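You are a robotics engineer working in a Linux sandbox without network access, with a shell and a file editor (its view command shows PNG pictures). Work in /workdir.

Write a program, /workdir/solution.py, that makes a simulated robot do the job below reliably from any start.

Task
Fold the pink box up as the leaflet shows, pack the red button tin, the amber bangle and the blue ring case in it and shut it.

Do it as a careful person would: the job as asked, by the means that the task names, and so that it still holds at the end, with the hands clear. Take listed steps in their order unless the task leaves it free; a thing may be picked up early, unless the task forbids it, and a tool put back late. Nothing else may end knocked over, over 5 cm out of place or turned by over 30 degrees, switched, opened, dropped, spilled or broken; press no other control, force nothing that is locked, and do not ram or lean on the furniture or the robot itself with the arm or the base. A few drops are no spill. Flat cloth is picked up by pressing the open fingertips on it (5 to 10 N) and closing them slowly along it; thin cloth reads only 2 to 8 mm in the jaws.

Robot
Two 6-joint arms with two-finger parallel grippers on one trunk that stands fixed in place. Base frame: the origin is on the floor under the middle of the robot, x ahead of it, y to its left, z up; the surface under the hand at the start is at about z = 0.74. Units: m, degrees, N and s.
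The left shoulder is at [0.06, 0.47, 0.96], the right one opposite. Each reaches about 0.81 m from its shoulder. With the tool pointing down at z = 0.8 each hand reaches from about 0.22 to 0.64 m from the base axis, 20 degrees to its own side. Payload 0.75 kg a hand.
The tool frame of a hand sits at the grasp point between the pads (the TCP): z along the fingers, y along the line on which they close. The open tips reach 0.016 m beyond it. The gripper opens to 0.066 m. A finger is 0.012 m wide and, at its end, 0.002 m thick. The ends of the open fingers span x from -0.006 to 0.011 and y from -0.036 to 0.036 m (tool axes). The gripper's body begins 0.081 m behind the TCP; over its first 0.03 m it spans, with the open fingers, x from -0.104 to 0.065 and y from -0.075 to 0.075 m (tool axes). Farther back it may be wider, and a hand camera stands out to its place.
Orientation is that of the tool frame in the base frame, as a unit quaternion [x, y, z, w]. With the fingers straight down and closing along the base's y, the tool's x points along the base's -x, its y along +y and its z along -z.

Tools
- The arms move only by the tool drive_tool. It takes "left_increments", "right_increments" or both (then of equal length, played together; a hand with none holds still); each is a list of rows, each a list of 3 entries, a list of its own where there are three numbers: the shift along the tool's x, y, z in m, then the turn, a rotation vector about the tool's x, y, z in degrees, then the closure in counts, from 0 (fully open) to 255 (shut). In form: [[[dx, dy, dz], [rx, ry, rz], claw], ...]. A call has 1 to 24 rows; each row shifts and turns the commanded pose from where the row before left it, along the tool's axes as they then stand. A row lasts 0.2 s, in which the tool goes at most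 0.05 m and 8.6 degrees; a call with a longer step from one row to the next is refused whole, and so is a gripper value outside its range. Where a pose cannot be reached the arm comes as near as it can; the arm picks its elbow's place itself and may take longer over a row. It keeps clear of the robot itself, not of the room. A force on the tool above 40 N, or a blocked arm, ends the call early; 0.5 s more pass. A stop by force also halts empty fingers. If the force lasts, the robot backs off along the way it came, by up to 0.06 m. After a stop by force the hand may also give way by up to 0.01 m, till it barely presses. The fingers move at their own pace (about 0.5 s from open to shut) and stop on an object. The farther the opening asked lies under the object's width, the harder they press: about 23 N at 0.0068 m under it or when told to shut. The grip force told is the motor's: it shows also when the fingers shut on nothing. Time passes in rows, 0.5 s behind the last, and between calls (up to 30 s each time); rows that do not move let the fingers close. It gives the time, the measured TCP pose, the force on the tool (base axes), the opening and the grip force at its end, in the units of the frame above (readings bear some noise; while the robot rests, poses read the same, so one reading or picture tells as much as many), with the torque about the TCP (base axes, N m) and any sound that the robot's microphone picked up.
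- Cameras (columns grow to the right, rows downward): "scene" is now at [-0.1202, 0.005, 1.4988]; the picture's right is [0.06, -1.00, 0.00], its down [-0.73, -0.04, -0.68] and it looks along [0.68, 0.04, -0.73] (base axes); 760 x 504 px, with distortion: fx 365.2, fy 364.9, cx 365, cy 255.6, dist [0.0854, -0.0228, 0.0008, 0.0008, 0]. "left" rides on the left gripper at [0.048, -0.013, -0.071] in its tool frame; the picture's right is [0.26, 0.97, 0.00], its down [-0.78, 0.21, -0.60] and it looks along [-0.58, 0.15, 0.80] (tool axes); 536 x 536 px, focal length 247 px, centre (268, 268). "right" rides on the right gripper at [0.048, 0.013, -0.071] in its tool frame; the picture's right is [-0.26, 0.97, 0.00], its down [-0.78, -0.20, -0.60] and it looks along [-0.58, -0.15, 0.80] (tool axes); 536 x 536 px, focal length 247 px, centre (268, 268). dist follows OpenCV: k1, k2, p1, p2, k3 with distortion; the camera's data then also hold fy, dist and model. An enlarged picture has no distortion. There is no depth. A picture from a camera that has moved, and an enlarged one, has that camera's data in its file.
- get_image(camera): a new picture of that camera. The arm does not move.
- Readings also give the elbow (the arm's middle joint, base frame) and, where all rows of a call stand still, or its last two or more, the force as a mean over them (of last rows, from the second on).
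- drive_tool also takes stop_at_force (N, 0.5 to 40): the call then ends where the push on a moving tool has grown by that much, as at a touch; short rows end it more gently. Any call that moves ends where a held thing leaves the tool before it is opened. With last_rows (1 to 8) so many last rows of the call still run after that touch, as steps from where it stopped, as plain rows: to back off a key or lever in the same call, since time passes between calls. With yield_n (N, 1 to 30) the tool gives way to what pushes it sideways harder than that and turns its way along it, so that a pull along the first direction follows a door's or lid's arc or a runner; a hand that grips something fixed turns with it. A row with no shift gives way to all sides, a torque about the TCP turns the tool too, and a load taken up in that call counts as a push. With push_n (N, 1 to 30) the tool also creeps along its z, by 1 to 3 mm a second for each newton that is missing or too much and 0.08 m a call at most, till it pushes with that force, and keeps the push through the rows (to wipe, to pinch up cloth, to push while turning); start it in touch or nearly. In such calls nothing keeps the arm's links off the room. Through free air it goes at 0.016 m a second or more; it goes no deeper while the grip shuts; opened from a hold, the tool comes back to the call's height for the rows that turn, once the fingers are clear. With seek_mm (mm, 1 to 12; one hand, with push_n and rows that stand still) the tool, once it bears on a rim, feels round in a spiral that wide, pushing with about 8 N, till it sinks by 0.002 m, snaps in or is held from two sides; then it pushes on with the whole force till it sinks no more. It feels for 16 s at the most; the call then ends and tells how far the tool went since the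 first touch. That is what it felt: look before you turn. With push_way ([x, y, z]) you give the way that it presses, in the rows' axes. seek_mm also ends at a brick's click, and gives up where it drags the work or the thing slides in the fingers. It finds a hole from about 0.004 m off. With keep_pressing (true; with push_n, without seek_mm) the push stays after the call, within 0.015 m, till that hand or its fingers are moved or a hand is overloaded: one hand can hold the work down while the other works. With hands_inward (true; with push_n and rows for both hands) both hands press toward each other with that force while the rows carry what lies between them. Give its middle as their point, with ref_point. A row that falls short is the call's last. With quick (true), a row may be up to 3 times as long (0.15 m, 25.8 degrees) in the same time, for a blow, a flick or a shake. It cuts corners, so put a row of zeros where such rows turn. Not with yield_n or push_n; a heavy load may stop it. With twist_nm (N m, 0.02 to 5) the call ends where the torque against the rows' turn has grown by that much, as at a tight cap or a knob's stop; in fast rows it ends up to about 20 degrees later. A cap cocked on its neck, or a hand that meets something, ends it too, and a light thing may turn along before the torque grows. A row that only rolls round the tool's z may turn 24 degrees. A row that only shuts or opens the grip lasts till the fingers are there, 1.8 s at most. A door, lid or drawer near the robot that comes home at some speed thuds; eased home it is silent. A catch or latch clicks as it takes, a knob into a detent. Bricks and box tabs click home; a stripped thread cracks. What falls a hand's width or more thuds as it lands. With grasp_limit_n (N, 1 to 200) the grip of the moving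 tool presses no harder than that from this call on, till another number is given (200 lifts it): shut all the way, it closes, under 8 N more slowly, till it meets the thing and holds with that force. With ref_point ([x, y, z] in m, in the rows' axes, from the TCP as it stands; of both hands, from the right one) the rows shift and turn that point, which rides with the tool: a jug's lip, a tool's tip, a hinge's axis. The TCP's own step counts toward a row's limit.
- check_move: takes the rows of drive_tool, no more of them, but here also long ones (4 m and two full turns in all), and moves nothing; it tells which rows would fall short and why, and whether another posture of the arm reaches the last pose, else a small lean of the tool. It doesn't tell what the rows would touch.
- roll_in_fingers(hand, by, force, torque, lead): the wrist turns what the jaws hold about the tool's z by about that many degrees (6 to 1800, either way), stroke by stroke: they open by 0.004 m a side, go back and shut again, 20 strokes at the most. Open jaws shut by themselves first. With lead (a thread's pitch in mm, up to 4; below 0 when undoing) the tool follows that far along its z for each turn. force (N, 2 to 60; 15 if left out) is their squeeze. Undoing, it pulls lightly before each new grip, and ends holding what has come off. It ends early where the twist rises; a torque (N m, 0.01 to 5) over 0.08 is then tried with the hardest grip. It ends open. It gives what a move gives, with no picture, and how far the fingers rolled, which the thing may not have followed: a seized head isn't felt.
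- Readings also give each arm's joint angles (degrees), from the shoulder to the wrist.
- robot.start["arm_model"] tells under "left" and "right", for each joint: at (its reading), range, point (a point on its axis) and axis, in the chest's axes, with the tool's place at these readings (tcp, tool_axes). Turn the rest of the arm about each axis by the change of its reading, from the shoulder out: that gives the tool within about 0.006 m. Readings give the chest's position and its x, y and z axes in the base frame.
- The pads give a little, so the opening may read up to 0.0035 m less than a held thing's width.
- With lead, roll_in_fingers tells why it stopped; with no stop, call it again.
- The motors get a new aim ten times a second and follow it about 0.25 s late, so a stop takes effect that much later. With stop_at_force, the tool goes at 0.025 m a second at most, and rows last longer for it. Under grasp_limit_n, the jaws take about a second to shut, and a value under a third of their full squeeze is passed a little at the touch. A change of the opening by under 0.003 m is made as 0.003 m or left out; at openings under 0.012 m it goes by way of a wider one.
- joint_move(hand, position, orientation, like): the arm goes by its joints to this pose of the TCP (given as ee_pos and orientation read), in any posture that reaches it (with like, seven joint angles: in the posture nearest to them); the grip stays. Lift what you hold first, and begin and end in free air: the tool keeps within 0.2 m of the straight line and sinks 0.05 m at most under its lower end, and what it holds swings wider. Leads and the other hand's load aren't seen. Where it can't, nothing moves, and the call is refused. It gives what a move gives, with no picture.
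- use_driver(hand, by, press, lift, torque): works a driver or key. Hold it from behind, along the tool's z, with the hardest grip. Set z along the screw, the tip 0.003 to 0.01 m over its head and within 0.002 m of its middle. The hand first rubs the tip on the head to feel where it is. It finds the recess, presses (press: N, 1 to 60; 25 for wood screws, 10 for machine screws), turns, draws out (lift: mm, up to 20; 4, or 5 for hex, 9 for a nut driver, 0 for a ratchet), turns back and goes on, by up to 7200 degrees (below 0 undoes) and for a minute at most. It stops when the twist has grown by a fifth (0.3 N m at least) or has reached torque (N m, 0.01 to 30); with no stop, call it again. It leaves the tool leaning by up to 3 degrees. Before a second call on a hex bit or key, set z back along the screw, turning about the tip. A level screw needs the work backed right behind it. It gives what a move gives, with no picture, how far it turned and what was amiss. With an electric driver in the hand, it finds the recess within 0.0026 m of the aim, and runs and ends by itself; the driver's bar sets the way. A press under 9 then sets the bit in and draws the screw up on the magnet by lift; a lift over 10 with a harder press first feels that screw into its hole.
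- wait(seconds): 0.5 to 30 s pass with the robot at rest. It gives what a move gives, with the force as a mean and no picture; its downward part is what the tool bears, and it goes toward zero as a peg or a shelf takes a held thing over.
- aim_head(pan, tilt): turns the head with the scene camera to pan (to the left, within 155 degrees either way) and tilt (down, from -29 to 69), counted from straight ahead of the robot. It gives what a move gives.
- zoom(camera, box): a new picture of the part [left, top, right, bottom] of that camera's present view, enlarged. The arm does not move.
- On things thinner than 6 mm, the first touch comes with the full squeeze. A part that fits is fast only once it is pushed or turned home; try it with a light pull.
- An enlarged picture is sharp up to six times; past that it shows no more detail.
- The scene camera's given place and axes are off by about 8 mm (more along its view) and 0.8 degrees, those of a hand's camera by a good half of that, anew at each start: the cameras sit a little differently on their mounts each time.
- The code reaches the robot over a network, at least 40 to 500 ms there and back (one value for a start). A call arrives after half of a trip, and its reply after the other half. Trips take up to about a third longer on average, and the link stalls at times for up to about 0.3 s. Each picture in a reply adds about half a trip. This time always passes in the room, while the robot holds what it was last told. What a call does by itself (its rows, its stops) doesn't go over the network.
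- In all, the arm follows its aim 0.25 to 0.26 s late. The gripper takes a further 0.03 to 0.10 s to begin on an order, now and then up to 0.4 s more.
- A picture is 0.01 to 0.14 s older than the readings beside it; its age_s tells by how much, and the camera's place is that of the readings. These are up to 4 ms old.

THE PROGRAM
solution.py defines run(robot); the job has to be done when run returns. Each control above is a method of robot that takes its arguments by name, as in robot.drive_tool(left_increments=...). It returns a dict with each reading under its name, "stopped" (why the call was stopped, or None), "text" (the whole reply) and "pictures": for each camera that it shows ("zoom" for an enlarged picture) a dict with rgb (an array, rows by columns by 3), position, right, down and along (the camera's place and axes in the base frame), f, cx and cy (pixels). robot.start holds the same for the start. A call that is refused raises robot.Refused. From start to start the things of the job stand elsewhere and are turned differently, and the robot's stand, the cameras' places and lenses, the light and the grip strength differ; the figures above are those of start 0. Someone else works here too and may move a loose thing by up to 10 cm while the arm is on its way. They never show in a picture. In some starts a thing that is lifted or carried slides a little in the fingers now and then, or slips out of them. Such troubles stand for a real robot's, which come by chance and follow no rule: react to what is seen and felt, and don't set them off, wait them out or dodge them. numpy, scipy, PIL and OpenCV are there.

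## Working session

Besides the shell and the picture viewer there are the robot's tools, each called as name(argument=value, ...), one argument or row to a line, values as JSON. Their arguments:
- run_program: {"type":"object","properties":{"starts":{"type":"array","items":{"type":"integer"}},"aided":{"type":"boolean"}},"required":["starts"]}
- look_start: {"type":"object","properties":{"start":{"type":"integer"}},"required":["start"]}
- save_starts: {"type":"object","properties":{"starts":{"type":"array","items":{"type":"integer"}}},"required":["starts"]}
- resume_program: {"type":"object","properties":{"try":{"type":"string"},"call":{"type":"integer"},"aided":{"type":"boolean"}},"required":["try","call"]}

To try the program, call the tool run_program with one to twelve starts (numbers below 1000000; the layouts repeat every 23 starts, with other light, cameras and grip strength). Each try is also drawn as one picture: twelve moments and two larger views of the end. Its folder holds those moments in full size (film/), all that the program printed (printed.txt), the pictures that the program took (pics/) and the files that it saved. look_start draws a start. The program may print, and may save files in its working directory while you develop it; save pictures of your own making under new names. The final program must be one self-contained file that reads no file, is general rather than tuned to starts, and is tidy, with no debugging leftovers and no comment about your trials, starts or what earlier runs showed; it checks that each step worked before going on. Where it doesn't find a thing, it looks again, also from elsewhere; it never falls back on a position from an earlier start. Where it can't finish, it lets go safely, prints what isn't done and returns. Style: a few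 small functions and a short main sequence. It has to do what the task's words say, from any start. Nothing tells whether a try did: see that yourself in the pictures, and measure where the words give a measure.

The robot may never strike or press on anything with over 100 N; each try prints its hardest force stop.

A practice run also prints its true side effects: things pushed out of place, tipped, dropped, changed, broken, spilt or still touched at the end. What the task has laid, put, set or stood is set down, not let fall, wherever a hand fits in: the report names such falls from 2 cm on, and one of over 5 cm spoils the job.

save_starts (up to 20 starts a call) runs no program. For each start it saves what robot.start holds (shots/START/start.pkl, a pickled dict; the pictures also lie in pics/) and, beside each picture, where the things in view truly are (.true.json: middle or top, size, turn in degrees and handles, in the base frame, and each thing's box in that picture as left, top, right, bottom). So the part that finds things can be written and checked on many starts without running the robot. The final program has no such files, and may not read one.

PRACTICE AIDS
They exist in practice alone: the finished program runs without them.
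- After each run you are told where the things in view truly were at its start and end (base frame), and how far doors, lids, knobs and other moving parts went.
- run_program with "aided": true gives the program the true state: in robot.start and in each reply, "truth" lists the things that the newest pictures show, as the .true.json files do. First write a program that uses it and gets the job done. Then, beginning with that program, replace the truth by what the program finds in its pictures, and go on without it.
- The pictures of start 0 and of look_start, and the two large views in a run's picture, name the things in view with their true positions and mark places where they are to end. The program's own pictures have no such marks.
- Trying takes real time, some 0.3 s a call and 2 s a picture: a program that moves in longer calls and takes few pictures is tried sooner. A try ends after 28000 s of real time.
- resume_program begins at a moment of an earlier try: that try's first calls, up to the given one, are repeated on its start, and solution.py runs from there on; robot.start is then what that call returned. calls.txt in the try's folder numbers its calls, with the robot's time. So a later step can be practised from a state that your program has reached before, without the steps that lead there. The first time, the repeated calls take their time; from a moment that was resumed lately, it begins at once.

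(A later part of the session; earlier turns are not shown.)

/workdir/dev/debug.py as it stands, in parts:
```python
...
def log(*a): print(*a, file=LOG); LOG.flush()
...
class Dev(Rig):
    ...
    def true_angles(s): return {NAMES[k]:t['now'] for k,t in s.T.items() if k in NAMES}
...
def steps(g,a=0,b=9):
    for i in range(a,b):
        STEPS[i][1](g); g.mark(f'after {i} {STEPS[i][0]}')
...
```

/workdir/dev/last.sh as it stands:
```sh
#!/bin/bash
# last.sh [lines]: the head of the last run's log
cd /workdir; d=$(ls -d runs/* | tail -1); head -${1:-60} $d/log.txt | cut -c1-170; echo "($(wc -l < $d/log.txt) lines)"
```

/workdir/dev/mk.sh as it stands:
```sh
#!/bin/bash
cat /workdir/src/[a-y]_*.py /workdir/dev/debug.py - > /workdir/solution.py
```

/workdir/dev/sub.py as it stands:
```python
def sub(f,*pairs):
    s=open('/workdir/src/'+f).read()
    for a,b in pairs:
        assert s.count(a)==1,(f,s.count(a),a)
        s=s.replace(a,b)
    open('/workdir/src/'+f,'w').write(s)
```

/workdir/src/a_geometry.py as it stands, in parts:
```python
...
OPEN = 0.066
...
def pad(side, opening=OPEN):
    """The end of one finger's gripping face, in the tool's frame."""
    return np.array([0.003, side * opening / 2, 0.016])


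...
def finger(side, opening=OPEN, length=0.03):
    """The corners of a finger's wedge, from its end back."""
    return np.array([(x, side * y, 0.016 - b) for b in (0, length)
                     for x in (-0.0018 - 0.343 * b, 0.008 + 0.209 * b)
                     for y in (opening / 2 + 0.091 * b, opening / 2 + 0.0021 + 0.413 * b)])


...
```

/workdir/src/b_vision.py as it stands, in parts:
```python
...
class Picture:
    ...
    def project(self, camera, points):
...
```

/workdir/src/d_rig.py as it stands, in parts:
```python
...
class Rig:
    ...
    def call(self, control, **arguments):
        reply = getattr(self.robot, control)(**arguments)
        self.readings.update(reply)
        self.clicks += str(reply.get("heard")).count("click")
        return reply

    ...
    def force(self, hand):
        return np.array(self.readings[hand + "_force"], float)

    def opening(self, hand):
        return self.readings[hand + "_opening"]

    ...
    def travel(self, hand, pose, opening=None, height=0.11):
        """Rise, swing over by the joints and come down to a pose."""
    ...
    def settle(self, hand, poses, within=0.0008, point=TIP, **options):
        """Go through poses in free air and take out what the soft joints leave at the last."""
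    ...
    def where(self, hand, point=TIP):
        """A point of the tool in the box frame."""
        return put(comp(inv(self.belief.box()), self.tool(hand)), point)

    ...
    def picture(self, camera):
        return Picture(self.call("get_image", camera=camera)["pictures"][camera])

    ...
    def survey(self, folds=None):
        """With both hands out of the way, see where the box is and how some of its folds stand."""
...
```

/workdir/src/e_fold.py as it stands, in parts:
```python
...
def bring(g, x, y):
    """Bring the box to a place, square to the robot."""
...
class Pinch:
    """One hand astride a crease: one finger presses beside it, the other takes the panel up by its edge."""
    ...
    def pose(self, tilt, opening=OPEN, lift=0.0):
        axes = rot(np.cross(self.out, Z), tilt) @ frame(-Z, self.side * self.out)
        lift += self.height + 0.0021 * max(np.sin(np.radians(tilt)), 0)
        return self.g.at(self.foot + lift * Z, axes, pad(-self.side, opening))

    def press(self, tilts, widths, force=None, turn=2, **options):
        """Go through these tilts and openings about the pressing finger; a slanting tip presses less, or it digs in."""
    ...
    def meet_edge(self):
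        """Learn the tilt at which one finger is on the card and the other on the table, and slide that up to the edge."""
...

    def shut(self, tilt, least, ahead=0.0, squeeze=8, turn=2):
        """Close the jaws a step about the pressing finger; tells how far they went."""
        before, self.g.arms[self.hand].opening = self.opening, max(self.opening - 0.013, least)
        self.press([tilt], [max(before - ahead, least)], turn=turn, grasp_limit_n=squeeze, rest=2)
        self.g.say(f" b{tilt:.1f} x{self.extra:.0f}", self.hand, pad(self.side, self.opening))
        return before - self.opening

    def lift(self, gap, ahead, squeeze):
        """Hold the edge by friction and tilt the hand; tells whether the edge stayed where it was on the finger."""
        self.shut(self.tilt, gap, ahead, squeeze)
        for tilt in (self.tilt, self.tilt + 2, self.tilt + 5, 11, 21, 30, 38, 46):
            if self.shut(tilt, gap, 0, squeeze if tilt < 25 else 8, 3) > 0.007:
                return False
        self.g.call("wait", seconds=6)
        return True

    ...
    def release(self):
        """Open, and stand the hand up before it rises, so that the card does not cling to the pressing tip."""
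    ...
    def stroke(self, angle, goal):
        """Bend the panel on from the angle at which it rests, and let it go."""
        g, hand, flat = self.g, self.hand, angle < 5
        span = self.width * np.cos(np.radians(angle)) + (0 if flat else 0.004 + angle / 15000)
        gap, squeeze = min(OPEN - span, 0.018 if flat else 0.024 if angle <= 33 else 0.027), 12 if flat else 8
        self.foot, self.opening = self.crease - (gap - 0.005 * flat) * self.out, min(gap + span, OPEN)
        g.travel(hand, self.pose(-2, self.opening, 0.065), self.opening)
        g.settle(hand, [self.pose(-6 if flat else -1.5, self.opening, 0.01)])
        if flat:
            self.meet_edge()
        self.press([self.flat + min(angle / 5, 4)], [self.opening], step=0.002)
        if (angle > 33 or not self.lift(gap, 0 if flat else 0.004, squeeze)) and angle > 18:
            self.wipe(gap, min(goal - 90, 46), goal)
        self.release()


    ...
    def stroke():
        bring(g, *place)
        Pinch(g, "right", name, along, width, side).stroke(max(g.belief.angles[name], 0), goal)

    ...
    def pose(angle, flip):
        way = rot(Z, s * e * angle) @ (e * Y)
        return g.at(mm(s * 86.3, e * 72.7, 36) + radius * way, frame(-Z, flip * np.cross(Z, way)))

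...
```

```bash
cd /workdir && d=$(ls -d runs/* | tail -1); grep -v felt $d/log.txt | cut -c1-125 | head -130
```

```text
512 measured 464 0.97 0.000 <nW 1/0> at[395 -14   0]  box[ 4 -1  1]-0 
521  b-2.5 x5 r [-120.9 -218.7   -0.6] F[ 6.  4. 19.] op60/11  box[5 0 1]1 
522  b-2.5 x5 r [-121.  -218.7   -0.8] F[ 5.  4. 21.] op60/10  box[5 0 1]1 
523  b-0.5 x8 r [-122.2 -220.4    1.7] F[ 3.  3. 17.] op60/12 nW=2.9 box[ 2 -1  1]1 
524  b2.5 x8 r [-122.4 -220.9    4.5] F[ 4.  3. 19.] op60/10 nW=6.4 box[ 1 -1  1]2 
525  b11.0 x8 r [-113.2 -222.3   10.6] F[ 3.  2. 18.] op48/1  box[-2 -2  1]1 
525 held     box[-2 -2  1]1 
530 measured 462 0.97 0.000 <nW 1/0> at[389 -16   2]  box[ 4 -1  1]-1 
538  b-2.2 x5 r [-121.7 -220.7   -0.7] F[ 6.  4. 24.] op59/11  box[ 4 -1  1]0 
539  b-2.2 x8 r [-121.8 -220.6   -0.6] F[ 3.  3. 17.] op59/11  box[ 4 -1  1]0 
540  b-0.2 x8 r [-123.4 -221.8    1.8] F[ 4.  3. 19.] op59/11 nW=2.7 box[ 2 -2  1]0 
541  b2.8 x8 r [-124.1 -223.3    4.8] F[ 3.  1. 20.] op58/11 nW=6.5 box[ 0 -2  1]1 
542  b11.0 x8 r [-116.3 -224.7   10.4] F[ 4.  2. 20.] op46/0  box[-4 -5  1]0 
542 held     box[-4 -5  1]0 
547 measured 458 0.97 0.000 <nW 1/0> at[382 -20   2]  box[ 3 -1  1]-0 
548 measured 465 0.97 0.000  at[382 -20   2]  box[ 3 -1  1]-0 
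556 measured 452 0.97 0.000  at[395 -11   0]  box[ 4 -1  1]-1 
564  b-2.1 x4 r [-121.4 -221.    -0.5] F[ 5.  4. 23.] op60/11  box[ 4 -1  1]0 
565  b-2.1 x8 r [-121.4 -221.    -0.5] F[ 5.  5. 15.] op59/10  box[ 4 -1  1]0 
566  b-0.1 x8 r [-122.9 -222.3    1.8] F[ 4.  2. 21.] op59/11 nW=2.9 box[ 2 -2  1]1 
567  b2.9 x8 r [-123.6 -223.7    4.5] F[ 3.  3. 19.] op59/11 nW=6.4 box[-1 -2  1]1 
568  b11.0 x8 r [-115.  -224.3   10.5] F[ 4.  2. 17.] op48/1  box[-3 -4  1]1 
568 held     box[-3 -4  1]1 
573 measured 455 0.97 0.000 <nW 0/0> at[389 -14   1]  box[ 3 -1  1]0 
584  b-2.4 x8 r [-121.  -221.8   -0.6] F[ 7.  4. 18.] op57/10  box[4 0 1]1 
585  b-2.4 x5 r [-120.8 -221.9   -0.6] F[ 6.  4. 24.] op56/11  box[4 0 1]1 
586  b-0.4 x5 r [-122.  -223.7    1.3] F[ 3.  2. 22.] op56/10 nW=2.6 box[ 1 -1  1]1 
587  b2.6 x8 r [-123.1 -224.7    4.2] F[ 4.  2. 18.] op56/11 nW=5.9 box[-1 -1  1]1 
588  b11.0 x7 r [-121.7 -224.6   11.5] F[ 1.  2. 22.] op55/11 nW=16 box[-1 -1  1]1 
589  b21.0 x8 r [-108.7 -225.5   15.5] F[ 3.  3. 17.] op40/0 nW=3.5 box[-3 -3  1]1 
589 held     box[-3 -3  1]1 
594 measured 456 0.97 0.000 <nW 4/4> at[382 -16   2]  box[ 4 -1  1]-0 
595 measured 448 0.97 0.000  at[382 -16   2]  box[ 4 -1  1]-0 
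603 measured 455 0.97 0.000  at[396 -11   0]  box[ 3 -1  1]0 
614  b-1.2 x7 r [-120.3 -225.4    0.7] F[ 5.  4. 16.] op55/8  box[ 4 -1  1]1 
615  b-1.2 x8 r [-120.3 -225.5    0.7] F[ 5.  4. 20.] op55/11  box[ 4 -1  1]1 
616  b0.8 x8 r [-121.8 -227.2    2.9] F[ 3.  3. 19.] op55/11 nW=6.2 box[ 1 -1  1]1 
617  b3.8 x8 r [-122.8 -228.9    5.5] F[ 3.  3. 18.] op54/11 nW=10 box[-2 -2  1]1 
618  b11.0 x7 r [-121.8 -228.3   11.4] F[-0.  1. 22.] op54/10 nW=17 box[-2 -2  1]1 
619  b21.0 x3 r [-118.7 -227.9   19.8] F[-3.  1. 25.] op53/10 nW=29 box[-2 -2  1]1 
620  b30.0 x0 r [-114.2 -227.3   27. ] F[-2.  0. 21.] op52/6 nW=40 box[-2 -2  1]1 
621  b38.0 x-3 r [-109.2 -227.    32.6] F[-4. -0. 21.] op50/7 nW=49 box[-2 -2  1]1 
622  b46.0 x-4 r [-105.  -226.5   36. ] F[-7. -1. 17.] op46/6 nW=56 box[-2 -2  1]1 
623 held    nW=55 box[-2 -2  1]1 
628 measured 429 0.97 0.000 <nW 30/28> at[391 -12   2] nW=28 box[ 3 -1  1]0 
635  b1.8 x7 r [-123.5 -219.4    3.6] F[ 5.  4. 12.] op54/2  box[ 2 -2  1]0 
636  b1.8 x8 r [-122.4 -220.2    3.3] F[ 5.  5. 18.] op52/7  box[ 1 -2  1]0 
637  b3.8 x7 r [-123.2 -221.6    5.3] F[ 3.  3. 22.] op52/7 nW=32 box[-1 -3  1]0 
638  b6.8 x8 r [-122.4 -221.7    7.7] F[ 4.  4. 17.] op51/6 nW=35 box[-2 -3  1]0 
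639  b11.0 x8 r [-121.5 -221.3   10.9] F[ 2.  2. 21.] op51/6 nW=40 box[-2 -3  1]0 
640  b21.0 x5 r [-116.7 -221.2   18.4] F[-1.  2. 23.] op48/7 nW=54 box[-2 -3  1]0 
641  b30.0 x-0 r [-111.2 -220.8   24.1] F[-4. -0. 25.] op46/6 nW=66 box[-2 -3  1]0 
642  b38.0 x-1 r [-106.3 -220.4   28.1] F[-4. -0. 17.] op42/6 nW=76 box[-2 -3  1]0 
643  b46.0 x-5 r [-100.9 -220.1   30.4] F[-4. -0. 21.] op39/7 nW=86 box[-2 -3  1]0 
644 held     box[-2 -3  1]0 
649 measured 426 0.97 0.000 <nW 51/49> at[386 -14   2] nW=49 box[ 3 -1  1]-0 
656 wiped x4 r [-115.9 -220.6   13.8] F[ 0.  2. 12.] op55/0  box[ 3 -2  1]-0 
657 wiped x1 r [ -95.8 -219.7   19.7] F[-4.  1. 22.] op37/0 nW=88 box[ 2 -2  1]-0 
658 wiped x-5 r [ -76.3 -218.9   15.6] F[-6. -1. 23.] op18/0 nW=125 box[ 2 -2  1]-0 
659 wiped x-4 r [ -70.6 -218.7    9.8] F[-4. -1. 15.] op10/0 nW=146 box[ 2 -2  1]-0 
660 held    nW=148 box[ 2 -2  1]-0 
665 measured 477 0.97 0.000 <nW 90/88> at[385 -15   2] nW=88 box[ 3 -1  1]-0 
666 measured 475 0.97 0.000 <fW 0/0> at[385 -15   2]  box[ 3 -1  1]-0 
667 measured 493 0.97 0.000  at[385 -15   2]  box[ 3 -1  1]-0 
676 measured 384 0.96 0.000  at[352 -10   0]  box[ 3 -1  1]0 
688  b-1.9 x1 r [ 117.2 -216.3    0.2] F[ 1.  2. 26.] op62/11  box[-1 -2  1]-2 
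689  b-1.9 x3 r [ 116.8 -216.2    0.3] F[ 2.  3. 18.] op61/11  box[-1 -2  1]-2 
690  b0.1 x4 r [ 116.8 -216.7    2.4] F[ 2.  2. 19.] op61/11 fW=3.1 box[-1 -2  1]-2 
691  b3.1 x6 r [ 116.5 -216.7    5.4] F[ 4.  4. 18.] op61/10 fW=6.9 box[-1 -2  1]-2 
692  b11.0 x6 r [ 104.7 -217.5   10.9] F[ 1.  3. 22.] op50/0  box[-1 -2  1]-2 
692 held     box[-1 -2  1]-2 
697 measured 320 0.95 0.000 <fW 0/0> at[345 -14  -3]  box[ 3 -1  1]-0 
709  b-2.2 x1 r [ 117.3 -217.1    0.1] F[ 0.  2. 24.] op61/12  box[ 0 -2  1]-2 
710  b-2.2 x4 r [ 117.1 -217.    -0.1] F[ 1.  1. 18.] op61/11  box[ 0 -2  1]-2 
711  b-0.2 x5 r [ 117.2 -217.3    2.2] F[ 2.  3. 19.] op61/10 fW=3.0 box[ 0 -2  1]-2 
712  b2.8 x7 r [ 117.1 -217.4    5. ] F[ 3.  3. 19.] op61/11 fW=6.7 box[ 0 -2  1]-2 
713  b11.0 x6 r [ 104.6 -218.1   10.5] F[ 0.  3. 22.] op49/0  box[ 0 -2  1]-2 
713 held     box[ 0 -2  1]-2 
718 measured 318 0.94 0.000 <fW -0/0> at[339 -19  -5]  box[ 3 -1  1]-0 
719 measured 326 0.94 0.000  at[339 -19  -5]  box[ 3 -1  1]-0 
728 measured 363 0.96 0.000  at[351 -13  -1]  box[ 3 -1  1]-0 
740  b-2.1 x-2 r [ 118.6 -219.3    0. ] F[-1.  2. 26.] op61/12  box[ 0 -2  1]-2 
741  b-2.1 x2 r [ 118.4 -219.2    0. ] F[ 4.  3. 16.] op61/11  box[ 0 -2  1]-2 
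742  b-0.1 x3 r [ 118.6 -219.6    2.1] F[ 2.  3. 20.] op61/11 fW=3.3 box[ 0 -2  1]-2 
743  b2.9 x2 r [ 118.4 -219.7    5.2] F[ 1.  2. 22.] op61/10 fW=7.1 box[ 0 -2  1]-2 
744  b11.0 x6 r [ 116.1 -219.9   13.4] F[ 5.  5. 16.] op60/11 fW=18 box[ 0 -2  1]-2 
745  b21.0 x8 r [ 102.6 -221.8   18.8] F[ 3.  4. 14.] op49/0 fW=3.5 box[ 0 -2  1]-2 
745 held     box[ 0 -2  1]-2 
750 measured 322 0.95 0.000 <fW 4/4> at[344 -19  -3]  box[3 0 1]0 
761  b-1.1 x1 r [ 115.9 -217.9    1. ] F[-1.  2. 22.] op61/12  box[-1 -1  1]-2 
762  b-1.1 x3 r [ 115.9 -217.9    1.1] F[-0.  3. 19.] op61/11  box[-1 -1  1]-2 
763  b0.9 x4 r [ 115.8 -218.1    3.3] F[ 2.  2. 19.] op60/10 fW=6.6 box[-1 -1  1]-2 
764  b3.9 x6 r [ 115.4 -217.9    6.5] F[ 4.  4. 18.] op60/10 fW=11 box[-1 -1  1]-2 
765  b11.0 x8 r [ 113.7 -218.3   13.1] F[ 7.  5. 16.] op60/10 fW=20 box[-1 -1  1]-2 
766  b21.0 x8 r [ 104.8 -221.9   20.3] F[ 6.  4. 14.] op51/5 fW=28 box[-2 -2  1]-4 
766 held     box[-2 -2  1]-4 
771 measured 311 0.91 0.000 <fW 12/11> at[334 -24  -8] fW=11 box[ 3 -1  1]-0 
772 measured 317 0.91 0.000  at[335 -24  -8]  box[ 2 -1  1]-0 
785 measured 388 0.96 0.000  at[352 -11   0]  box[ 3 -1  1]-1 
793  b0.1 x1 r [ 126.5 -217.8    2.4] F[ 1.  2. 14.] op63/7  box[ 3 -1  1]-1 
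794  b0.1 x-1 r [ 126.6 -217.9    2.3] F[-0.  2. 23.] op63/7  box[ 3 -1  1]-1 
795  b2.1 x3 r [ 126.3 -218.1    4.3] F[ 2.  1. 17.] op63/6 fW=15 box[ 3 -1  1]-1 
796  b5.1 x6 r [ 125.6 -218.2    7.8] F[ 4.  3. 18.] op62/6 fW=19 box[ 3 -1  1]-1 
797  b11.0 x7 r [ 123.7 -218.5   14. ] F[ 6.  4. 19.] op61/7 fW=28 box[ 3 -1  1]-1 
798  b21.0 x8 r [ 117.2 -220.4   22.8] F[ 8.  5. 16.] op59/6 fW=41 box[ 3 -1  1]-1 
799  b30.0 x8 r [ 109.1 -222.2   29.7] F[ 6.  3. 14.] op56/6 fW=53 box[ 4 -2  1]-2 
800  b38.0 x8 r [ 101.9 -224.    33.8] F[ 6.  2. 16.] op52/6 fW=63 box[ 3 -2  1]-2 
801  b46.0 x7 r [  93.8 -225.4   37. ] F[ 7.  2. 17.] op50/6 fW=72 box[ 3 -2  1]-2 
802 held     box[ 3 -2  1]-2 
807 measured 321 0.95 0.000 <fW 38/41> at[345 -20  -3] fW=41 box[ 3 -1  1]-0 
815 wiped x4 r [ 114.5 -219.8   15.4] F[5. 3. 9.] op60/0 fW=50 box[ 3 -1  1]-0 
816 wiped x8 r [  91.  -223.6   21.7] F[ 5.  2. 12.] op41/0 fW=88 box[ 3 -2  1]-1 
817 wiped x3 r [  66.1 -225.5   13.3] F[ 6.  2. 22.] op16/0 fW=135 box[ 2 -3  1]-1 
818 wiped x3 r [  61.2 -225.6    8.6] F[ 7.  3. 16.] op9/0 fW=155 box[ 2 -3  1]-1 
819 held     box[ 1 -3  1]-1 
824 measured 324 0.94 0.000 <fW 93/92> at[336 -30  -4] fW=92 box[ 3 -1  1]-1 
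825 measured 330 0.94 0.000 <flap 0/0> at[336 -30  -4]  box[ 3 -1  1]-1 
826 measured 331 0.94 0.000  at[336 -30  -4]  box[ 3 -1  1]-1 
836 measured 416 0.96 0.000  at[351 -14  -1]  box[ 3 -1  1]-1 
847  b-2.4 x6 r [  -5.8 -311.6    0.2] F[ 5.  4. 16.] op58/10  box[3 2 1]-1 
848  b-2.4 x5 r [  -6.2 -311.9    0.1] F[ 3.  5. 21.] op58/10  box[3 2 1]-1 
849  b-0.4 x8 r [  -8.2 -313.4    2.4] F[ 2.  4. 17.] op58/11 flap=2.8 box[4 0 1]-1 
850  b2.6 x8 r [  -9.6 -314.3    5.2] F[ 3.  5. 18.] op57/11 flap=6.6 box[ 5 -1  1]-2 
851  b11.0 x8 r [ -13.  -308.4   11. ] F[ 1.  3. 19.] op44/0  box[ 3 -8  1]-2 
851 held     box[ 3 -8  1]-2 
856 measured 374 0.96 0.000 <flap 1/0> at[351 -24  -3]  box[ 2 -1  1]0 
857 measured 364 0.96 0.000  at[351 -24  -3]  box[ 2 -1  1]0 
867 measured 460 0.96 0.000  at[353 -12  -1]  box[ 3 -1  1]-0 
878  b-2.7 x7 r [  -8.9 -311.8   -0.3] F[ 6.  7. 21.] op60/11  box[3 3 1]-0 
879  b-2.7 x7 r [  -8.9 -311.8   -0.3] F[ 5.  7. 21.] op60/10  box[3 3 1]-0 
```

```bash
cd /workdir && python3 - <<'E'
import sys; sys.path.insert(0,'dev')
from sub import sub
sub('e_fold.py',
("self.shut(tilt, gap, 0, squeeze if tilt < 25 else 8, 3)","self.shut(tilt, gap, 0, 6.5 if tilt < 15 else 8, 3)"),
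)
E
dev/mk.sh <<'E'
def main(g):
    for name,place,along,side in (("near wing", (0.395, -0.01), -0.214, 1),("far wing", (0.35, -0.01), -0.214, -1),("flap", (0.35, -0.01), 0, -1)):
        bring(g,*place); Pinch(g,'right',name,along,0.0443,side).stroke(0,160); g.survey({name:(0,110)})
E
```

```text
(no output)
```

resume_program(
  try="073_start0",
  call=511,
  aided=true,
)

```text
start 0: the program ran to its end; ended at 1356 s after 69 calls; force stops 0; side effects: none; picture: runs/079_start0/film.png
truly, at the start (base frame, m): pink box middle [0.363, -0.201, 0.741], turned -179.0 degrees; red button tin middle [0.335, 0.09, 0.749], turned -156.0 degrees; pink box inside top [0.363, -0.202, 0.742], turned -179.0 degrees; amber bangle middle [0.491, 0.152, 0.749], turned -136.0 degrees; blue ring case middle [0.355, 0.227, 0.752], turned 24.0 degrees; pink box front wall middle [0.362, -0.099, 0.741], turned to -0.0 degrees (shut 90.0, open 0.0); pink box wall top middle [0.361, -0.069, 0.741], turned to -0.0 degrees (shut 90.0, open 0.0); pink box right front ear middle [0.249, -0.1, 0.741], turned to -0.0 degrees (shut 90.0, open 0.0); pink box inner wall middle [0.361, -0.041, 0.741], turned to -0.0 degrees (shut 90.0, open 0.0); pink box right side middle [0.251, -0.202, 0.741], turned to -0.0 degrees (shut 90.0, open 0.0); pink box left front ear middle [0.474, -0.097, 0.741], turned to -0.0 degrees (shut 90.0, open 0.0); pink box left side middle [0.476, -0.199, 0.741], turned to -0.0 degrees (shut 90.0, open 0.0); pink box back wall middle [0.365, -0.303, 0.741], turned to -0.0 degrees (shut 90.0, open 0.0); pink box right back ear middle [0.253, -0.304, 0.741], turned to 0.0 degrees (shut 90.0, open 0.0); pink box left back ear middle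 [0.477, -0.3, 0.741], turned to 0.0 degrees (shut 90.0, open 0.0); pink box lid middle [0.366, -0.4, 0.741], turned to 0.0 degrees (shut 90.0, open 0.0)
truly, at the end (base frame, m): pink box middle [0.348, -0.013, 0.741], turned 176.0 degrees; red button tin middle [0.523, 0.292, 0.749], turned -156.0 degrees; pink box inside top [0.348, -0.014, 0.743], turned 176.0 degrees; amber bangle middle [0.481, 0.193, 0.749], turned -140.0 degrees; blue ring case middle [0.355, 0.227, 0.752], turned 24.0 degrees; small folded orange t-shirt middle [0.34, 0.385, 0.771], turned -89.0 degrees; small folded blue t-shirt middle [0.343, 0.389, 0.75], turned -91.0 degrees; pink box lid flap middle [0.33, -0.305, 0.741], turned to 0.6 degrees (shut 90.0, open 0.0); pink box right lid wing middle [0.233, -0.209, 0.741], turned to 0.1 degrees (shut 90.0, open 0.0); pink box lid middle [0.336, -0.212, 0.741], turned to 0.0 degrees (shut 90.0, open 0.0); pink box wall top middle [0.353, 0.06, 0.794], turned to 82.4 degrees (shut 90.0, open 0.0); pink box right front ear middle [0.296, 0.063, 0.768], turned to 89.6 degrees (shut 90.0, open 0.0); pink box left lid wing middle [0.438, -0.222, 0.741], turned to 0.2 degrees (shut 90.0, open 0.0); pink box front wall middle [0.353, 0.063, 0.768], turned to 89.5 degrees (shut 90.0, open 0.0); pink box inner wall middle [0.353, 0.057, 0.769], turned to 96.7 degrees (shut 90.0, open 0.0); pink box back wall middle [0.342, -0.115, 0.741], turned to -0.0 degrees (shut 90.0, open 0.0)
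truly, parts that move: pink box front wall turns from 90 (shut) to 0 (open) degrees: -0 at the start, -0 to 89.5 on the way, 89.5 at the end; pink box wall top turns from 90 (shut) to 0 (open) degrees: -0 at the start, -0 to 82.4 on the way, 82.4 at the end; pink box right front ear turns from 90 (shut) to 0 (open) degrees: -0 at the start, -0 to 89.6 on the way, 89.6 at the end; pink box inner wall turns from 90 (shut) to 0 (open) degrees: -0 at the start, -0 to 96.7 on the way, 96.7 at the end; pink box right side turns from 90 (shut) to 0 (open) degrees: -0 at the start, -0 to 89.4 on the way, 89.4 at the end; pink box left front ear turns from 90 (shut) to 0 (open) degrees: -0 at the start, -0 to -0 on the way, -0 at the end; pink box left side turns from 90 (shut) to 0 (open) degrees: -0 at the start, -0 to 89 on the way, 89 at the end; pink box back wall turns from 90 (shut) to 0 (open) degrees: -0 at the start, -0.1 to 0.3 on the way, -0 at the end
```

```bash
cd /workdir && d=$(ls -d runs/* | tail -1); grep -v -e felt -e measured $d/log.txt | cut -c1-95 | head -130
```

```text
522  b-2.6 x3 r [-119.1 -219.6   -0.7] F[ 5.  5. 23.] op60/11  box[5 0 1]1 
523  b-2.6 x7 r [-119.5 -219.7   -0.6] F[ 5.  5. 16.] op60/7  box[5 0 1]1 
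524  b-0.6 x8 r [-120.4 -221.6    1.5] F[ 5.  2. 19.] op60/6  box[3 0 1]2 
525  b2.4 x8 r [-120.6 -222.1    4.4] F[ 4.  3. 19.] op60/6 nW=5.8 box[ 3 -1  1]2 
526  b11.0 x8 r [-111.3 -223.4   10.9] F[ 4.  3. 18.] op48/1  box[ 0 -2  1]2 
526 held     box[ 0 -2  1]2 
552  b-1.9 x1 r [ 117.  -216.     0.2] F[-2.  0. 21.] op61/12  box[-1  0  1]-2 
553  b-1.9 x1 r [ 117.1 -216.1    0.3] F[-1.  1. 21.] op61/7  box[-1  0  1]-2 
554  b0.1 x2 r [ 117.  -216.1    1.9] F[ 1.  1. 19.] op61/7  box[-1  0  1]-2 
555  b3.1 x3 r [ 116.8 -216.1    5. ] F[ 1.  1. 21.] op61/6 fW=6.7 box[-1  0  1]-2 
556  b11.0 x2 r [ 102.9 -216.5   10.2] F[-2. -0. 22.] op48/0  box[-1  0  1]-2 
556 held     box[-1  0  1]-2 
570  b-2.6 x4 r [  -4.8 -309.5   -0.3] F[ 5.  6. 20.] op60/11  box[4 5 1]-1 
571  b-2.6 x6 r [  -4.9 -309.5   -0.3] F[ 6.  4. 19.] op60/7  box[4 5 1]-1 
572  b-0.6 x6 r [  -6.5 -310.8    1.9] F[ 1.  3. 21.] op60/6 flap=2.9 box[4 4 1]-1 
573  b2.4 x8 r [  -8.6 -312.1    5. ] F[ 2.  3. 18.] op60/6 flap=6.7 box[4 2 1]-1 
574  b11.0 x-1 r [ -10.5 -309.9   12.8] F[-3. -2. 32.] op55/0  box[ 3 -2  1]-1 
575  b21.0 x7 r [ -12.1 -298.8   16.9] F[ 2.  3. 10.] op43/0  box[ 2 -4  1]-2 
575 held     box[ 2 -4  1]-2 
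== mark end call 580 t 1355.9
```

```bash
cd /workdir && for r in 053 055; do grep -n -i -m28 -e ' b' runs/${r}*/log.txt | cut -c1-110; echo; done; ls runs/055*; grep -n -A42 'class Pinch' runs/055*/solution.py | head -90
```

```text
1:621  b-3.1  r [ 129.5 -214.5   -1.6] F[ 1.  2. 31.] op62/6  box[-2  0  1]0 
2:622  b10.0  r [ 127.2 -214.5   12.3] F[ 7.  3. 12.] op61/7 fW=18 box[-2  0  1]0 
3:624  b20.7  r [ 113.5 -216.1   18.6] F[4. 3. 8.] op49/0 fW=5.6 box[-3  0  1]0 
4:624 held     box[-3  0  1]0 
5:627 see      box[-4  0  1]0 
6:634  b-2.1  r [ 124.9 -215.3   -0.7] F[ 2.  3. 16.] op63/9 fW=6.6 box[-4  1  1]0 
7:635  b10.0  r [ 121.3 -216.4   12.3] F[ 5.  4. 11.] op60/5 fW=23 box[-4  1  1]-1 
8:636  b20.7  r [ 106.9 -219.2   18. ] F[5. 2. 6.] op48/0 fW=8.4 box[-6  0  1]-2 
9:636 held     box[-6  0  1]-2 
10:639 see      box[-7  0  1]-3 
11:646  b-1.6  r [ 126.9 -216.2    0.3] F[ 4.  4. 15.] op64/5 fW=10 box[-4  1  1]0 
12:647  b10.0  r [ 123.  -217.    12.4] F[ 6.  2. 10.] op62/6 fW=26 box[-4  1  1]0 
13:648  b20.7  r [ 110.2 -220.7   19.3] F[5. 2. 5.] op50/0 fW=11 box[-7  0  1]-2 
14:648 held     box[-7  0  1]-2 
15:651 see      box[-8  0  1]-2 
16:658  b-1.2  r [ 124.5 -216.4    0.5] F[ 2.  2. 15.] op62/8 fW=12 box[-4  1  1]0 
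17:659  b10.0  r [ 120.7 -217.2   11.9] F[ 6.  5. 10.] op60/6 fW=28 box[-4  0  1]-1 
18:660  b20.7  r [ 108.6 -220.9   18.5] F[5. 4. 5.] op48/0 fW=12 box[-7  0  1]-3 
19:660 held     box[-7  0  1]-3 
20:663 see      box[-8  0  1]-3 
21:670  b-0.9  r [ 124.6 -216.7    0.5] F[ 1.  2. 17.] op62/8 fW=14 box[-4  1  1]0 
22:671  b10.0  r [ 116.3 -219.4   10.5] F[4. 2. 6.] op51/3 fW=24 box[-6  1  1]-2 
23:671 held     box[-6  1  1]-2 
24:674 see     fW=12 box[-8  1  1]-2 
26:676 hold    l [ 0.7 71.7 57.4] F[-3.  4. 24.] op0/26 nFE=91 front=90 box[-4  1  1]0 
27:683 raised  r [   1.7 -162.   184. ] F[-1. -5.  0.] op1/17 nBE=86 lid=13 flap=75 box[-4  1  1]0 
28:688 see     nBE=86 flap=83 fBE=85 box[-4  1  1]0 
32:690 lid     r [   2.7 -278.3    7.7] F[-2. -1.  7.] op0/0 nFE=90 front=90 box[-4  0  1]0 

1:621  b-3.4  r [ 130.3 -214.1   -1.6] F[ 1.  2. 21.] op61/8  box[-2  0  1]0 
4:622  b5.0   r [ 129.7 -214.1    6.5] F[ 2.  1. 19.] op61/6 fW=11 box[-2  0  1]0 
7:623  b12.0  r [ 127.7 -214.1   14.2] F[ 4.  2. 16.] op60/9 fW=20 box[-2  0  1]0 
10:624  b20.0  r [ 124.2 -214.    22. ] F[ 6.  3. 14.] op59/5 fW=31 box[-2  0  1]0 
13:625  b28.0  r [ 110.7 -215.3   23.1] F[ 2.  2. 13.] op46/0 fW=11 box[-2  0  1]1 
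16:626  b36.0  r [  99.1 -215.2   22. ] F[ 4.  0. 12.] op35/0  box[-1 -1  1]1 
21:630 see      box[-3 -1  1]0 

calls.txt
film
film.png
log.txt
pics
printed.txt
solution.py
state_end.pkl
658:class Pinch:
659-    """One hand astride a crease: one finger presses beside it, the other takes the panel up by its edge."""
660-
661-    FORCE, SQUEEZE = 24, 8
662-
663-    def __init__(self, g, hand, name, along, width, side):
664-        self.g, self.hand, self.width, self.side = g, hand, width, side
665-        _, at, self.out, _ = PANELS[name]
666-        self.crease = at + along * abs(np.cross(Z, self.out))
667-        self.foot, self.opening, self.tilt, self.flat, self.height = self.crease, OPEN, 0, -2.2, 0.002
668-
669-    def pose(self, tilt, opening=OPEN, lift=0.0):
670-        axes = rot(np.cross(self.out, Z), tilt) @ frame(-Z, self.side * self.out)
671-        lift += self.height + 0.0021 * max(np.sin(np.radians(tilt)), 0)
672-        return self.g.at(self.foot + lift * Z, axes, pad(-self.side, opening))
673-
674-    def press(self, tilt, opening, force=None, turn=2, **options):
675-        force = force or self.FORCE
676-        self.g.move(self.hand, [self.pose(tilt, opening)], push=-force * Z, point=pad(-self.side, opening),
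677-                    turn=turn, **options)
678-        self.tilt, self.opening = tilt, self.g.opening(self.hand)
679-        self.foot = self.g.where(self.hand, pad(-self.side, self.opening)) * [1, 1, 0]
680-
681-    def level(self):
682-        """Feel for the table with one finger and for the card with the other, to learn the tilt at which both touch."""
683-        g, hand, wide = self.g, self.hand, self.opening
684-        outer = pad(self.side, wide)
685-        g.move(hand, [self.pose(-4.5, wide, 0.0015)], push=-3 * Z, point=outer, step=0.002)
686-        table = g.where(hand, outer)[2]
687-        self.press(0, wide)
688-        self.height = g.where(hand, pad(-self.side, wide))[2]
689-        self.flat = np.degrees((table - g.where(hand, outer)[2]) / wide)
690-
691-    def shut(self, tilt, least, ahead=0.0, **options):
692-        """Close the jaws a step about the pressing finger; tells how far they went."""
693-        before, self.g.arms[self.hand].opening = self.opening, max(self.opening - 0.013, least)
694-        self.press(tilt, max(before - ahead, least), grasp_limit_n=self.SQUEEZE, rest=2, **options)
695-        self.g.say(f" b{tilt:.1f}", self.hand, pad(self.side, self.opening))
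696-        return before - self.opening
697-
698-    def lift(self, angle, gap, most):
699-        """Hold the edge by friction and tilt the hand; tells whether the edge stayed where it was on the finger."""
700-        for tilt, pause in ((10, 3 * (angle < 5)), (most * 0.45, 0), (most * 0.7, 0), (most, 6)):
```

```bash
cd /workdir && cat > dev/trial.py <<'E'
def tipshot(g,hand,side):
    global HP
    if 'HP' not in globals(): HP=g.picture(hand)
    p=np.clip(HP.project(g.belief.mount[hand],pad(side,g.opening(hand))),46,490)
    g.call('zoom',camera=hand,box=[p[0]-45,p[1]-45,p[0]+45,p[1]+45])
def trial(g,name,place,along,side,seq,gap=0.018,width=0.0443,shots=False):
    hand='right'; g.say=lambda *a,**k:None
    g.survey(); bring(g,*place)
    p=Pinch(g,hand,name,along,width,side)
    p.foot,p.opening=p.crease-(gap-0.005)*p.out,gap+width
    g.travel(hand,p.pose(-2,p.opening,0.065),p.opening); g.settle(hand,[p.pose(-6,p.opening,0.01)])
    p.meet_edge()
    p.press([p.flat+seq[0][0]],[p.opening],step=0.002); o=f'{p.opening*1000:.1f} a{g.true_angles()[name]}'
    for tilt,order,sq in seq:
        was=p.opening; g.arms[hand].opening=p.opening-order/1000
        p.press([p.flat+tilt],[p.opening],turn=2,grasp_limit_n=sq,rest=2)
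        z=g.where(hand,pad(side,p.opening))[2]*1000; a=g.true_angles()[name]
        o+=f"\n   {tilt}: {p.opening*1000:.1f}/{g.readings['right_gripper_force']:.0f} z{z:.1f} a{a} h{44.3*np.sin(np.radians(a))-z:.1f} F{g.force(hand)[2]:.0f}"
        if shots: tipshot(g,hand,side)
        if was-p.opening>0.007 and tilt>1: break
    log(g.n,f"{name} flat{p.flat:.1f} {o}")
    p.release(); del g.say
E
(cat dev/trial.py; cat <<'E'
def main(g):
    up=(2,4,6,8,10,12,14,16,19,22)
    trial(g,"near wing", (0.395, -0.01), -0.214, 1,[(0,13,12)]+[(t,13,9) for t in up],shots=True)
    trial(g,"far wing", (0.35, -0.01), -0.214, -1,[(0,13,12),(-1.5,4,9)]+[(t,13,9) for t in (0,)+up])
    trial(g,"flap", (0.35, -0.01), 0, -1,[(0,13,12)]+[(t,13,16) for t in up])
E
) | dev/mk.sh
```

```text
(no output)
```

resume_program(
  try="073_start0",
  call=511,
  aided=true,
)

```text
start 0: the program ran to its end; ended at 1374 s after 90 calls; force stops 0; side effects: none; picture: runs/080_start0/film.png
truly, at the start (base frame, m): pink box middle [0.363, -0.201, 0.741], turned -179.0 degrees; red button tin middle [0.335, 0.09, 0.749], turned -156.0 degrees; pink box inside top [0.363, -0.202, 0.742], turned -179.0 degrees; amber bangle middle [0.491, 0.152, 0.749], turned -136.0 degrees; blue ring case middle [0.355, 0.227, 0.752], turned 24.0 degrees; pink box front wall middle [0.362, -0.099, 0.741], turned to -0.0 degrees (shut 90.0, open 0.0); pink box wall top middle [0.361, -0.069, 0.741], turned to -0.0 degrees (shut 90.0, open 0.0); pink box right front ear middle [0.249, -0.1, 0.741], turned to -0.0 degrees (shut 90.0, open 0.0); pink box inner wall middle [0.361, -0.041, 0.741], turned to -0.0 degrees (shut 90.0, open 0.0); pink box right side middle [0.251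, -0.202, 0.741], turned to -0.0 degrees (shut 90.0, open 0.0); pink box left front ear middle [0.474, -0.097, 0.741], turned to -0.0 degrees (shut 90.0, open 0.0); pink box left side middle [0.476, -0.199, 0.741], turned to -0.0 degrees (shut 90.0, open 0.0); pink box back wall middle [0.365, -0.303, 0.741], turned to -0.0 degrees (shut 90.0, open 0.0); pink box right back ear middle [0.253, -0.304, 0.741], turned to 0.0 degrees (shut 90.0, open 0.0); pink box left back ear middle [0.477, -0.3, 0.741], turned to 0.0 degrees (shut 90.0, open 0.0); pink box lid middle [0.366, -0.4, 0.741], turned to 0.0 degrees (shut 90.0, open 0.0)
truly, at the end (base frame, m): pink box middle [0.35, -0.007, 0.741], turned 177.0 degrees; red button tin middle [0.523, 0.292, 0.749], turned -156.0 degrees; pink box inside top [0.35, -0.009, 0.743], turned 177.0 degrees; amber bangle middle [0.481, 0.193, 0.749], turned -140.0 degrees; blue ring case middle [0.355, 0.227, 0.752], turned 24.0 degrees; pink box lid flap middle [0.334, -0.299, 0.744], turned to 6.4 degrees (shut 90.0, open 0.0); pink box lid middle [0.339, -0.206, 0.741], turned to 0.0 degrees (shut 90.0, open 0.0); pink box right lid wing middle [0.236, -0.204, 0.741], turned to 0.2 degrees (shut 90.0, open 0.0); pink box left lid wing middle [0.441, -0.215, 0.744], turned to 7.4 degrees (shut 90.0, open 0.0); pink box back wall middle [0.344, -0.109, 0.741], turned to -0.0 degrees (shut 90.0, open 0.0); pink box right back ear middle [0.288, -0.079, 0.768], turned to 84.7 degrees (shut 90.0, open 0.0); pink box left back ear middle [0.404, -0.085, 0.768], turned to 85.5 degrees (shut 90.0, open 0.0); small folded orange t-shirt middle [0.34, 0.385, 0.771], turned -89.0 degrees; small folded blue t-shirt middle [0.343, 0.389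, 0.75], turned -91.0 degrees; pink box right side middle [0.264, -0.002, 0.768], turned to 89.2 degrees (shut 90.0, open 0.0); pink box left side middle [0.437, -0.012, 0.768], turned to 89.0 degrees (shut 90.0, open 0.0)
truly, parts that move: pink box front wall turns from 90 (shut) to 0 (open) degrees: -0 at the start, -0 to 89.5 on the way, 89.5 at the end; pink box wall top turns from 90 (shut) to 0 (open) degrees: -0 at the start, -0 to 82.4 on the way, 82.4 at the end; pink box right front ear turns from 90 (shut) to 0 (open) degrees: -0 at the start, -0 to 89.6 on the way, 89.6 at the end; pink box inner wall turns from 90 (shut) to 0 (open) degrees: -0 at the start, -0 to 96.7 on the way, 96.7 at the end; pink box right side turns from 90 (shut) to 0 (open) degrees: -0 at the start, -0 to 89.2 on the way, 89.2 at the end; pink box left front ear turns from 90 (shut) to 0 (open) degrees: -0 at the start, -0 to 89.6 on the way, 89.6 at the end; pink box left side turns from 90 (shut) to 0 (open) degrees: -0 at the start, -0 to 89 on the way, 89 at the end; pink box back wall turns from 90 (shut) to 0 (open) degrees: -0 at the start, -0.1 to -0 on the way, -0 at the end
```

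```bash
cd /workdir && dev/last.sh
```

```text
535 near wing flat-2.4 63.3 a0.2
   0: 59.5/10 z-0.7 a0.0 h0.7 F14
   2: 59.2/9 z1.5 a2.7 h0.6 F18
   4: 58.8/9 z3.8 a5.6 h0.5 F21
   6: 58.8/9 z5.4 a7.7 h0.5 F18
   8: 58.4/8 z7.4 a10.1 h0.4 F19
   10: 58.4/8 z9.1 a12.2 h0.2 F19
   12: 46.2/2 z9.4 a0.1 h-9.3 F19
575 far wing flat-2.3 63.3 a0.1
   0: 60.9/11 z-0.6 a0.1 h0.7 F24
   -1.5: 56.3/0 z-0.8 a0.0 h0.8 F18
   0: 52.8/9 z-0.2 a0.7 h0.7 F22
   2: 52.8/9 z1.4 a2.8 h0.7 F20
   4: 52.8/9 z3.2 a5.3 h0.9 F22
   6: 52.5/9 z5.1 a7.6 h0.7 F19
   8: 52.5/8 z7.0 a9.9 h0.7 F19
   10: 52.2/8 z8.7 a12.3 h0.8 F20
   12: 52.2/7 z10.5 a14.6 h0.7 F19
   14: 52.2/9 z12.3 a17.1 h0.7 F21
   16: 51.8/9 z13.9 a19.3 h0.7 F18
   19: 51.4/8 z16.4 a22.7 h0.7 F20
   22: 51.4/8 z19.0 a26.3 h0.6 F22
598 flap flat-2.3 62.3 a0.0
   0: 59.8/11 z-0.0 a0.0 h0.0 F22
   2: 56.3/13 z2.2 a3.0 h0.1 F21
   4: 53.9/12 z4.2 a5.4 h-0.1 F19
   6: 53.9/12 z5.6 a7.4 h0.1 F16
   8: 53.6/13 z7.7 a10.1 h0.0 F19
   10: 51.8/13 z9.1 a11.9 h-0.0 F20
   12: 51.8/13 z10.2 a13.8 h0.3 F22
   14: 51.4/12 z12.1 a15.9 h0.0 F23
   16: 51.4/14 z13.7 a18.4 h0.2 F22
   19: 51.1/13 z16.1 a21.1 h-0.1 F23
   22: 50.8/13 z18.6 a24.7 h-0.1 F22
== mark end call 601 t 1373.7
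(35 lines)
```

```bash
cd /workdir && python3 - <<'E'
import sys; sys.path.insert(0,'dev')
from sub import sub
sub('e_fold.py',
("""    def lift(self, gap, ahead, squeeze):
        \"\"\"Hold the edge by friction and tilt the hand; tells whether the edge stayed where it was on the finger.\"\"\"
        self.shut(self.tilt, gap, ahead, squeeze)
        for tilt in (self.tilt, self.tilt + 2, self.tilt + 5, 11, 21, 30, 38, 46):
            if self.shut(tilt, gap, 0, 6.5 if tilt < 15 else 8, 3) > 0.007:
                return False
""","""    def bite(self, gap):
        \"\"\"Close on the edge of a flat panel, and set the outer finger hard on the table to take it as low as can be.\"\"\"
        self.shut(self.flat, gap, 0, 12)
        self.g.arms[self.hand].opening = self.opening - 0.004
        self.press([self.flat - 1.5], [self.opening], grasp_limit_n=9, rest=2)
        self.shut(self.flat, gap)

    def lift(self, gap):
        \"\"\"Hold the edge by friction and tilt the hand; tells whether the edge stayed where it was on the finger.\"\"\"
        for tilt in (self.tilt + 2, self.tilt + 6, 12, 21, 30, 38, 46):
            if self.shut(tilt, gap, turn=2 if tilt < 15 else 3) > 0.007:
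                return False
"""),
("ahead=0.0, squeeze=8, turn=2","ahead=0.0, squeeze=9, turn=2"),
("""        gap, squeeze = min(OPEN - span, 0.018 if flat else 0.024 if angle <= 33 else 0.027), 12 if flat else 8
""","""        gap = min(OPEN - span, 0.018 if flat else 0.024 if angle <= 33 else 0.027)
"""),
("""        if (angle > 33 or not self.lift(gap, 0 if flat else 0.004, squeeze)) and angle > 18:
""","""        if flat:
            self.bite(gap)
        elif angle <= 33:
            self.shut(self.tilt, gap, 0.004)
        if (angle > 33 or not self.lift(gap)) and angle > 18:
"""),
)
E
dev/mk.sh <<'E'
def main(g):
    for name,place,along,side in (("near wing", (0.395, -0.01), -0.214, 1),("far wing", (0.35, -0.01), -0.214, -1),("flap", (0.35, -0.01), 0, -1)):
        bring(g,*place); Pinch(g,'right',name,along,0.0443,side).stroke(0,160); g.survey({name:(0,110)})
E
```

```text
(no output)
```

resume_program(
  try="073_start0",
  call=511,
  aided=true,
)

```text
start 0: the program ran to its end; ended at 1401 s after 87 calls; force stops 0; side effects: none; picture: runs/081_start0/film.png
truly, at the start (base frame, m): pink box middle [0.363, -0.201, 0.741], turned -179.0 degrees; red button tin middle [0.335, 0.09, 0.749], turned -156.0 degrees; pink box inside top [0.363, -0.202, 0.742], turned -179.0 degrees; amber bangle middle [0.491, 0.152, 0.749], turned -136.0 degrees; blue ring case middle [0.355, 0.227, 0.752], turned 24.0 degrees; pink box front wall middle [0.362, -0.099, 0.741], turned to -0.0 degrees (shut 90.0, open 0.0); pink box wall top middle [0.361, -0.069, 0.741], turned to -0.0 degrees (shut 90.0, open 0.0); pink box right front ear middle [0.249, -0.1, 0.741], turned to -0.0 degrees (shut 90.0, open 0.0); pink box inner wall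 middle [0.361, -0.041, 0.741], turned to -0.0 degrees (shut 90.0, open 0.0); pink box right side middle [0.251, -0.202, 0.741], turned to -0.0 degrees (shut 90.0, open 0.0); pink box left front ear middle [0.474, -0.097, 0.741], turned to -0.0 degrees (shut 90.0, open 0.0); pink box left side middle [0.476, -0.199, 0.741], turned to -0.0 degrees (shut 90.0, open 0.0); pink box back wall middle [0.365, -0.303, 0.741], turned to -0.0 degrees (shut 90.0, open 0.0); pink box right back ear middle [0.253, -0.304, 0.741], turned to 0.0 degrees (shut 90.0, open 0.0); pink box left back ear middle [0.477, -0.3, 0.741], turned to 0.0 degrees (shut 90.0, open 0.0); pink box lid middle [0.366, -0.4, 0.741], turned to 0.0 degrees (shut 90.0, open 0.0)
truly, at the end (base frame, m): pink box middle [0.35, 0.003, 0.741], turned 176.0 degrees; red button tin middle [0.523, 0.292, 0.749], turned -156.0 degrees; pink box inside top [0.349, 0.001, 0.743], turned 176.0 degrees; amber bangle middle [0.481, 0.193, 0.749], turned -140.0 degrees; blue ring case middle [0.355, 0.227, 0.752], turned 24.0 degrees; small folded orange t-shirt middle [0.34, 0.385, 0.771], turned -89.0 degrees; small folded blue t-shirt middle [0.343, 0.389, 0.75], turned -91.0 degrees; pink box lid flap middle [0.33, -0.287, 0.75], turned to 23.8 degrees (shut 90.0, open 0.0); pink box right lid wing middle [0.235, -0.193, 0.75], turned to 24.2 degrees (shut 90.0, open 0.0); pink box wall top middle [0.355, 0.076, 0.794], turned to 82.4 degrees (shut 90.0, open 0.0); pink box lid middle [0.336, -0.196, 0.741], turned to 0.0 degrees (shut 90.0, open 0.0); pink box right front ear middle [0.297, 0.079, 0.768], turned to 89.6 degrees (shut 90.0, open 0.0); pink box front wall middle [0.355, 0.078, 0.768], turned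 to 89.5 degrees (shut 90.0, open 0.0); pink box inner wall middle [0.354, 0.072, 0.769], turned to 96.7 degrees (shut 90.0, open 0.0); pink box left lid wing middle [0.438, -0.207, 0.744], turned to 9.0 degrees (shut 90.0, open 0.0); pink box right side middle [0.263, 0.009, 0.768], turned to 89.3 degrees (shut 90.0, open 0.0)
truly, parts that move: pink box front wall turns from 90 (shut) to 0 (open) degrees: -0 at the start, -0 to 89.5 on the way, 89.5 at the end; pink box wall top turns from 90 (shut) to 0 (open) degrees: -0 at the start, -0 to 82.4 on the way, 82.4 at the end; pink box right front ear turns from 90 (shut) to 0 (open) degrees: -0 at the start, -0 to 89.6 on the way, 89.6 at the end; pink box inner wall turns from 90 (shut) to 0 (open) degrees: -0 at the start, -0 to 96.7 on the way, 96.7 at the end; pink box right side turns from 90 (shut) to 0 (open) degrees: -0 at the start, -0 to 89.3 on the way, 89.3 at the end; pink box left front ear turns from 90 (shut) to 0 (open) degrees: -0 at the start, -0 to -0 on the way, -0 at the end; pink box left side turns from 90 (shut) to 0 (open) degrees: -0 at the start, -0 to 89 on the way, 89 at the end; pink box back wall turns from 90 (shut) to 0 (open) degrees: -0 at the start, -0.2 to 0.1 on the way, -0 at the end
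```

```bash
cd /workdir && d=$(ls -d runs/* | tail -1); grep -v -e felt -e measured $d/log.txt | sed 's/ box.*//' | cut -c1-95 | head -130
```

```text
521  b-2.6 x4 r [-121.3 -219.6   -0.7] F[ 5.  4. 23.] op60/10 
523  b-2.6 x5 r [-121.1 -220.4    0. ] F[ 1.  2. 16.] op48/7 
524  b-0.6 x8 r [-121.9 -221.3    1.3] F[ 3.  3. 16.] op48/8 
525  b3.4 x8 r [-122.1 -221.3    4.5] F[ 4.  2. 18.] op48/9 nW=6.6
526  b12.0 x6 r [-120.8 -221.    11.2] F[-1.  2. 23.] op47/8 nW=15
527  b21.0 x2 r [-118.3 -220.6   17.9] F[-4. -0. 25.] op46/9 nW=24
528  b30.0 x-2 r [-115.1 -220.    24.3] F[-6. -2. 23.] op46/8 nW=34
529  b38.0 x-3 r [-111.8 -219.8   28.6] F[-6. -1. 18.] op42/8 nW=40
530  b46.0 x-7 r [-108.2 -219.3   32.5] F[-5. -2. 20.] op42/7 nW=47
531 held    
557  b-2.0 x-2 r [ 120.9 -217.3   -0.2] F[-1.  1. 26.] op61/11 
559  b-2.0 x1 r [ 120.7 -217.    -0.2] F[ 2.  1. 21.] op54/8 
560  b-0.0 x2 r [ 120.6 -217.4    1.9] F[ 2.  2. 20.] op54/8 fW=3.5
561  b4.0 x4 r [ 120.4 -217.3    5.5] F[ 2.  2. 18.] op54/8 fW=8.1
562  b12.0 x6 r [ 118.8 -217.6   12.7] F[ 7.  4. 18.] op54/9 fW=17
563  b21.0 x7 r [ 115.1 -218.5   20.2] F[ 6.  4. 19.] op52/8 fW=28
564  b30.0 x8 r [  98.4 -220.3   19.8] F[ 2.  1. 15.] op37/0 fW=9.0
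564 held    
583  b-2.5 x2 r [  -7.1 -297.8   -0.1] F[ 2.  5. 27.] op60/12 
585  b-2.5 x8 r [  -8.5 -297.6    0.3] F[ 4.  4. 14.] op49/9 
586  b-0.5 x8 r [ -10.5 -299.     1.9] F[ 3.  4. 18.] op49/8 flap=2.9
587  b3.5 x8 r [ -11.2 -299.4    5.2] F[ 4.  5. 18.] op49/8 flap=7.1
588  b12.0 x7 r [ -11.5 -298.1   11.6] F[ 1.  1. 22.] op49/9 flap=16
589  b21.0 x4 r [ -11.6 -295.6   18.7] F[ 1. -2. 24.] op48/8 flap=26
590  b30.0 x1 r [ -11.6 -291.6   25.1] F[-0. -5. 22.] op47/8 flap=35
591  b38.0 x-2 r [ -11.4 -288.7   29.3] F[-2. -6. 21.] op44/7 flap=42
592  b46.0 x-3 r [ -11.6 -285.9   32.3] F[-1. -5. 16.] op42/9 flap=48
593 held    
== mark end call 598 t 1400.4
```

```bash
cd /workdir && dev/mk.sh <<'E'
def main(g):
    steps(g,6,9)
E
```

```text
(no output)
```

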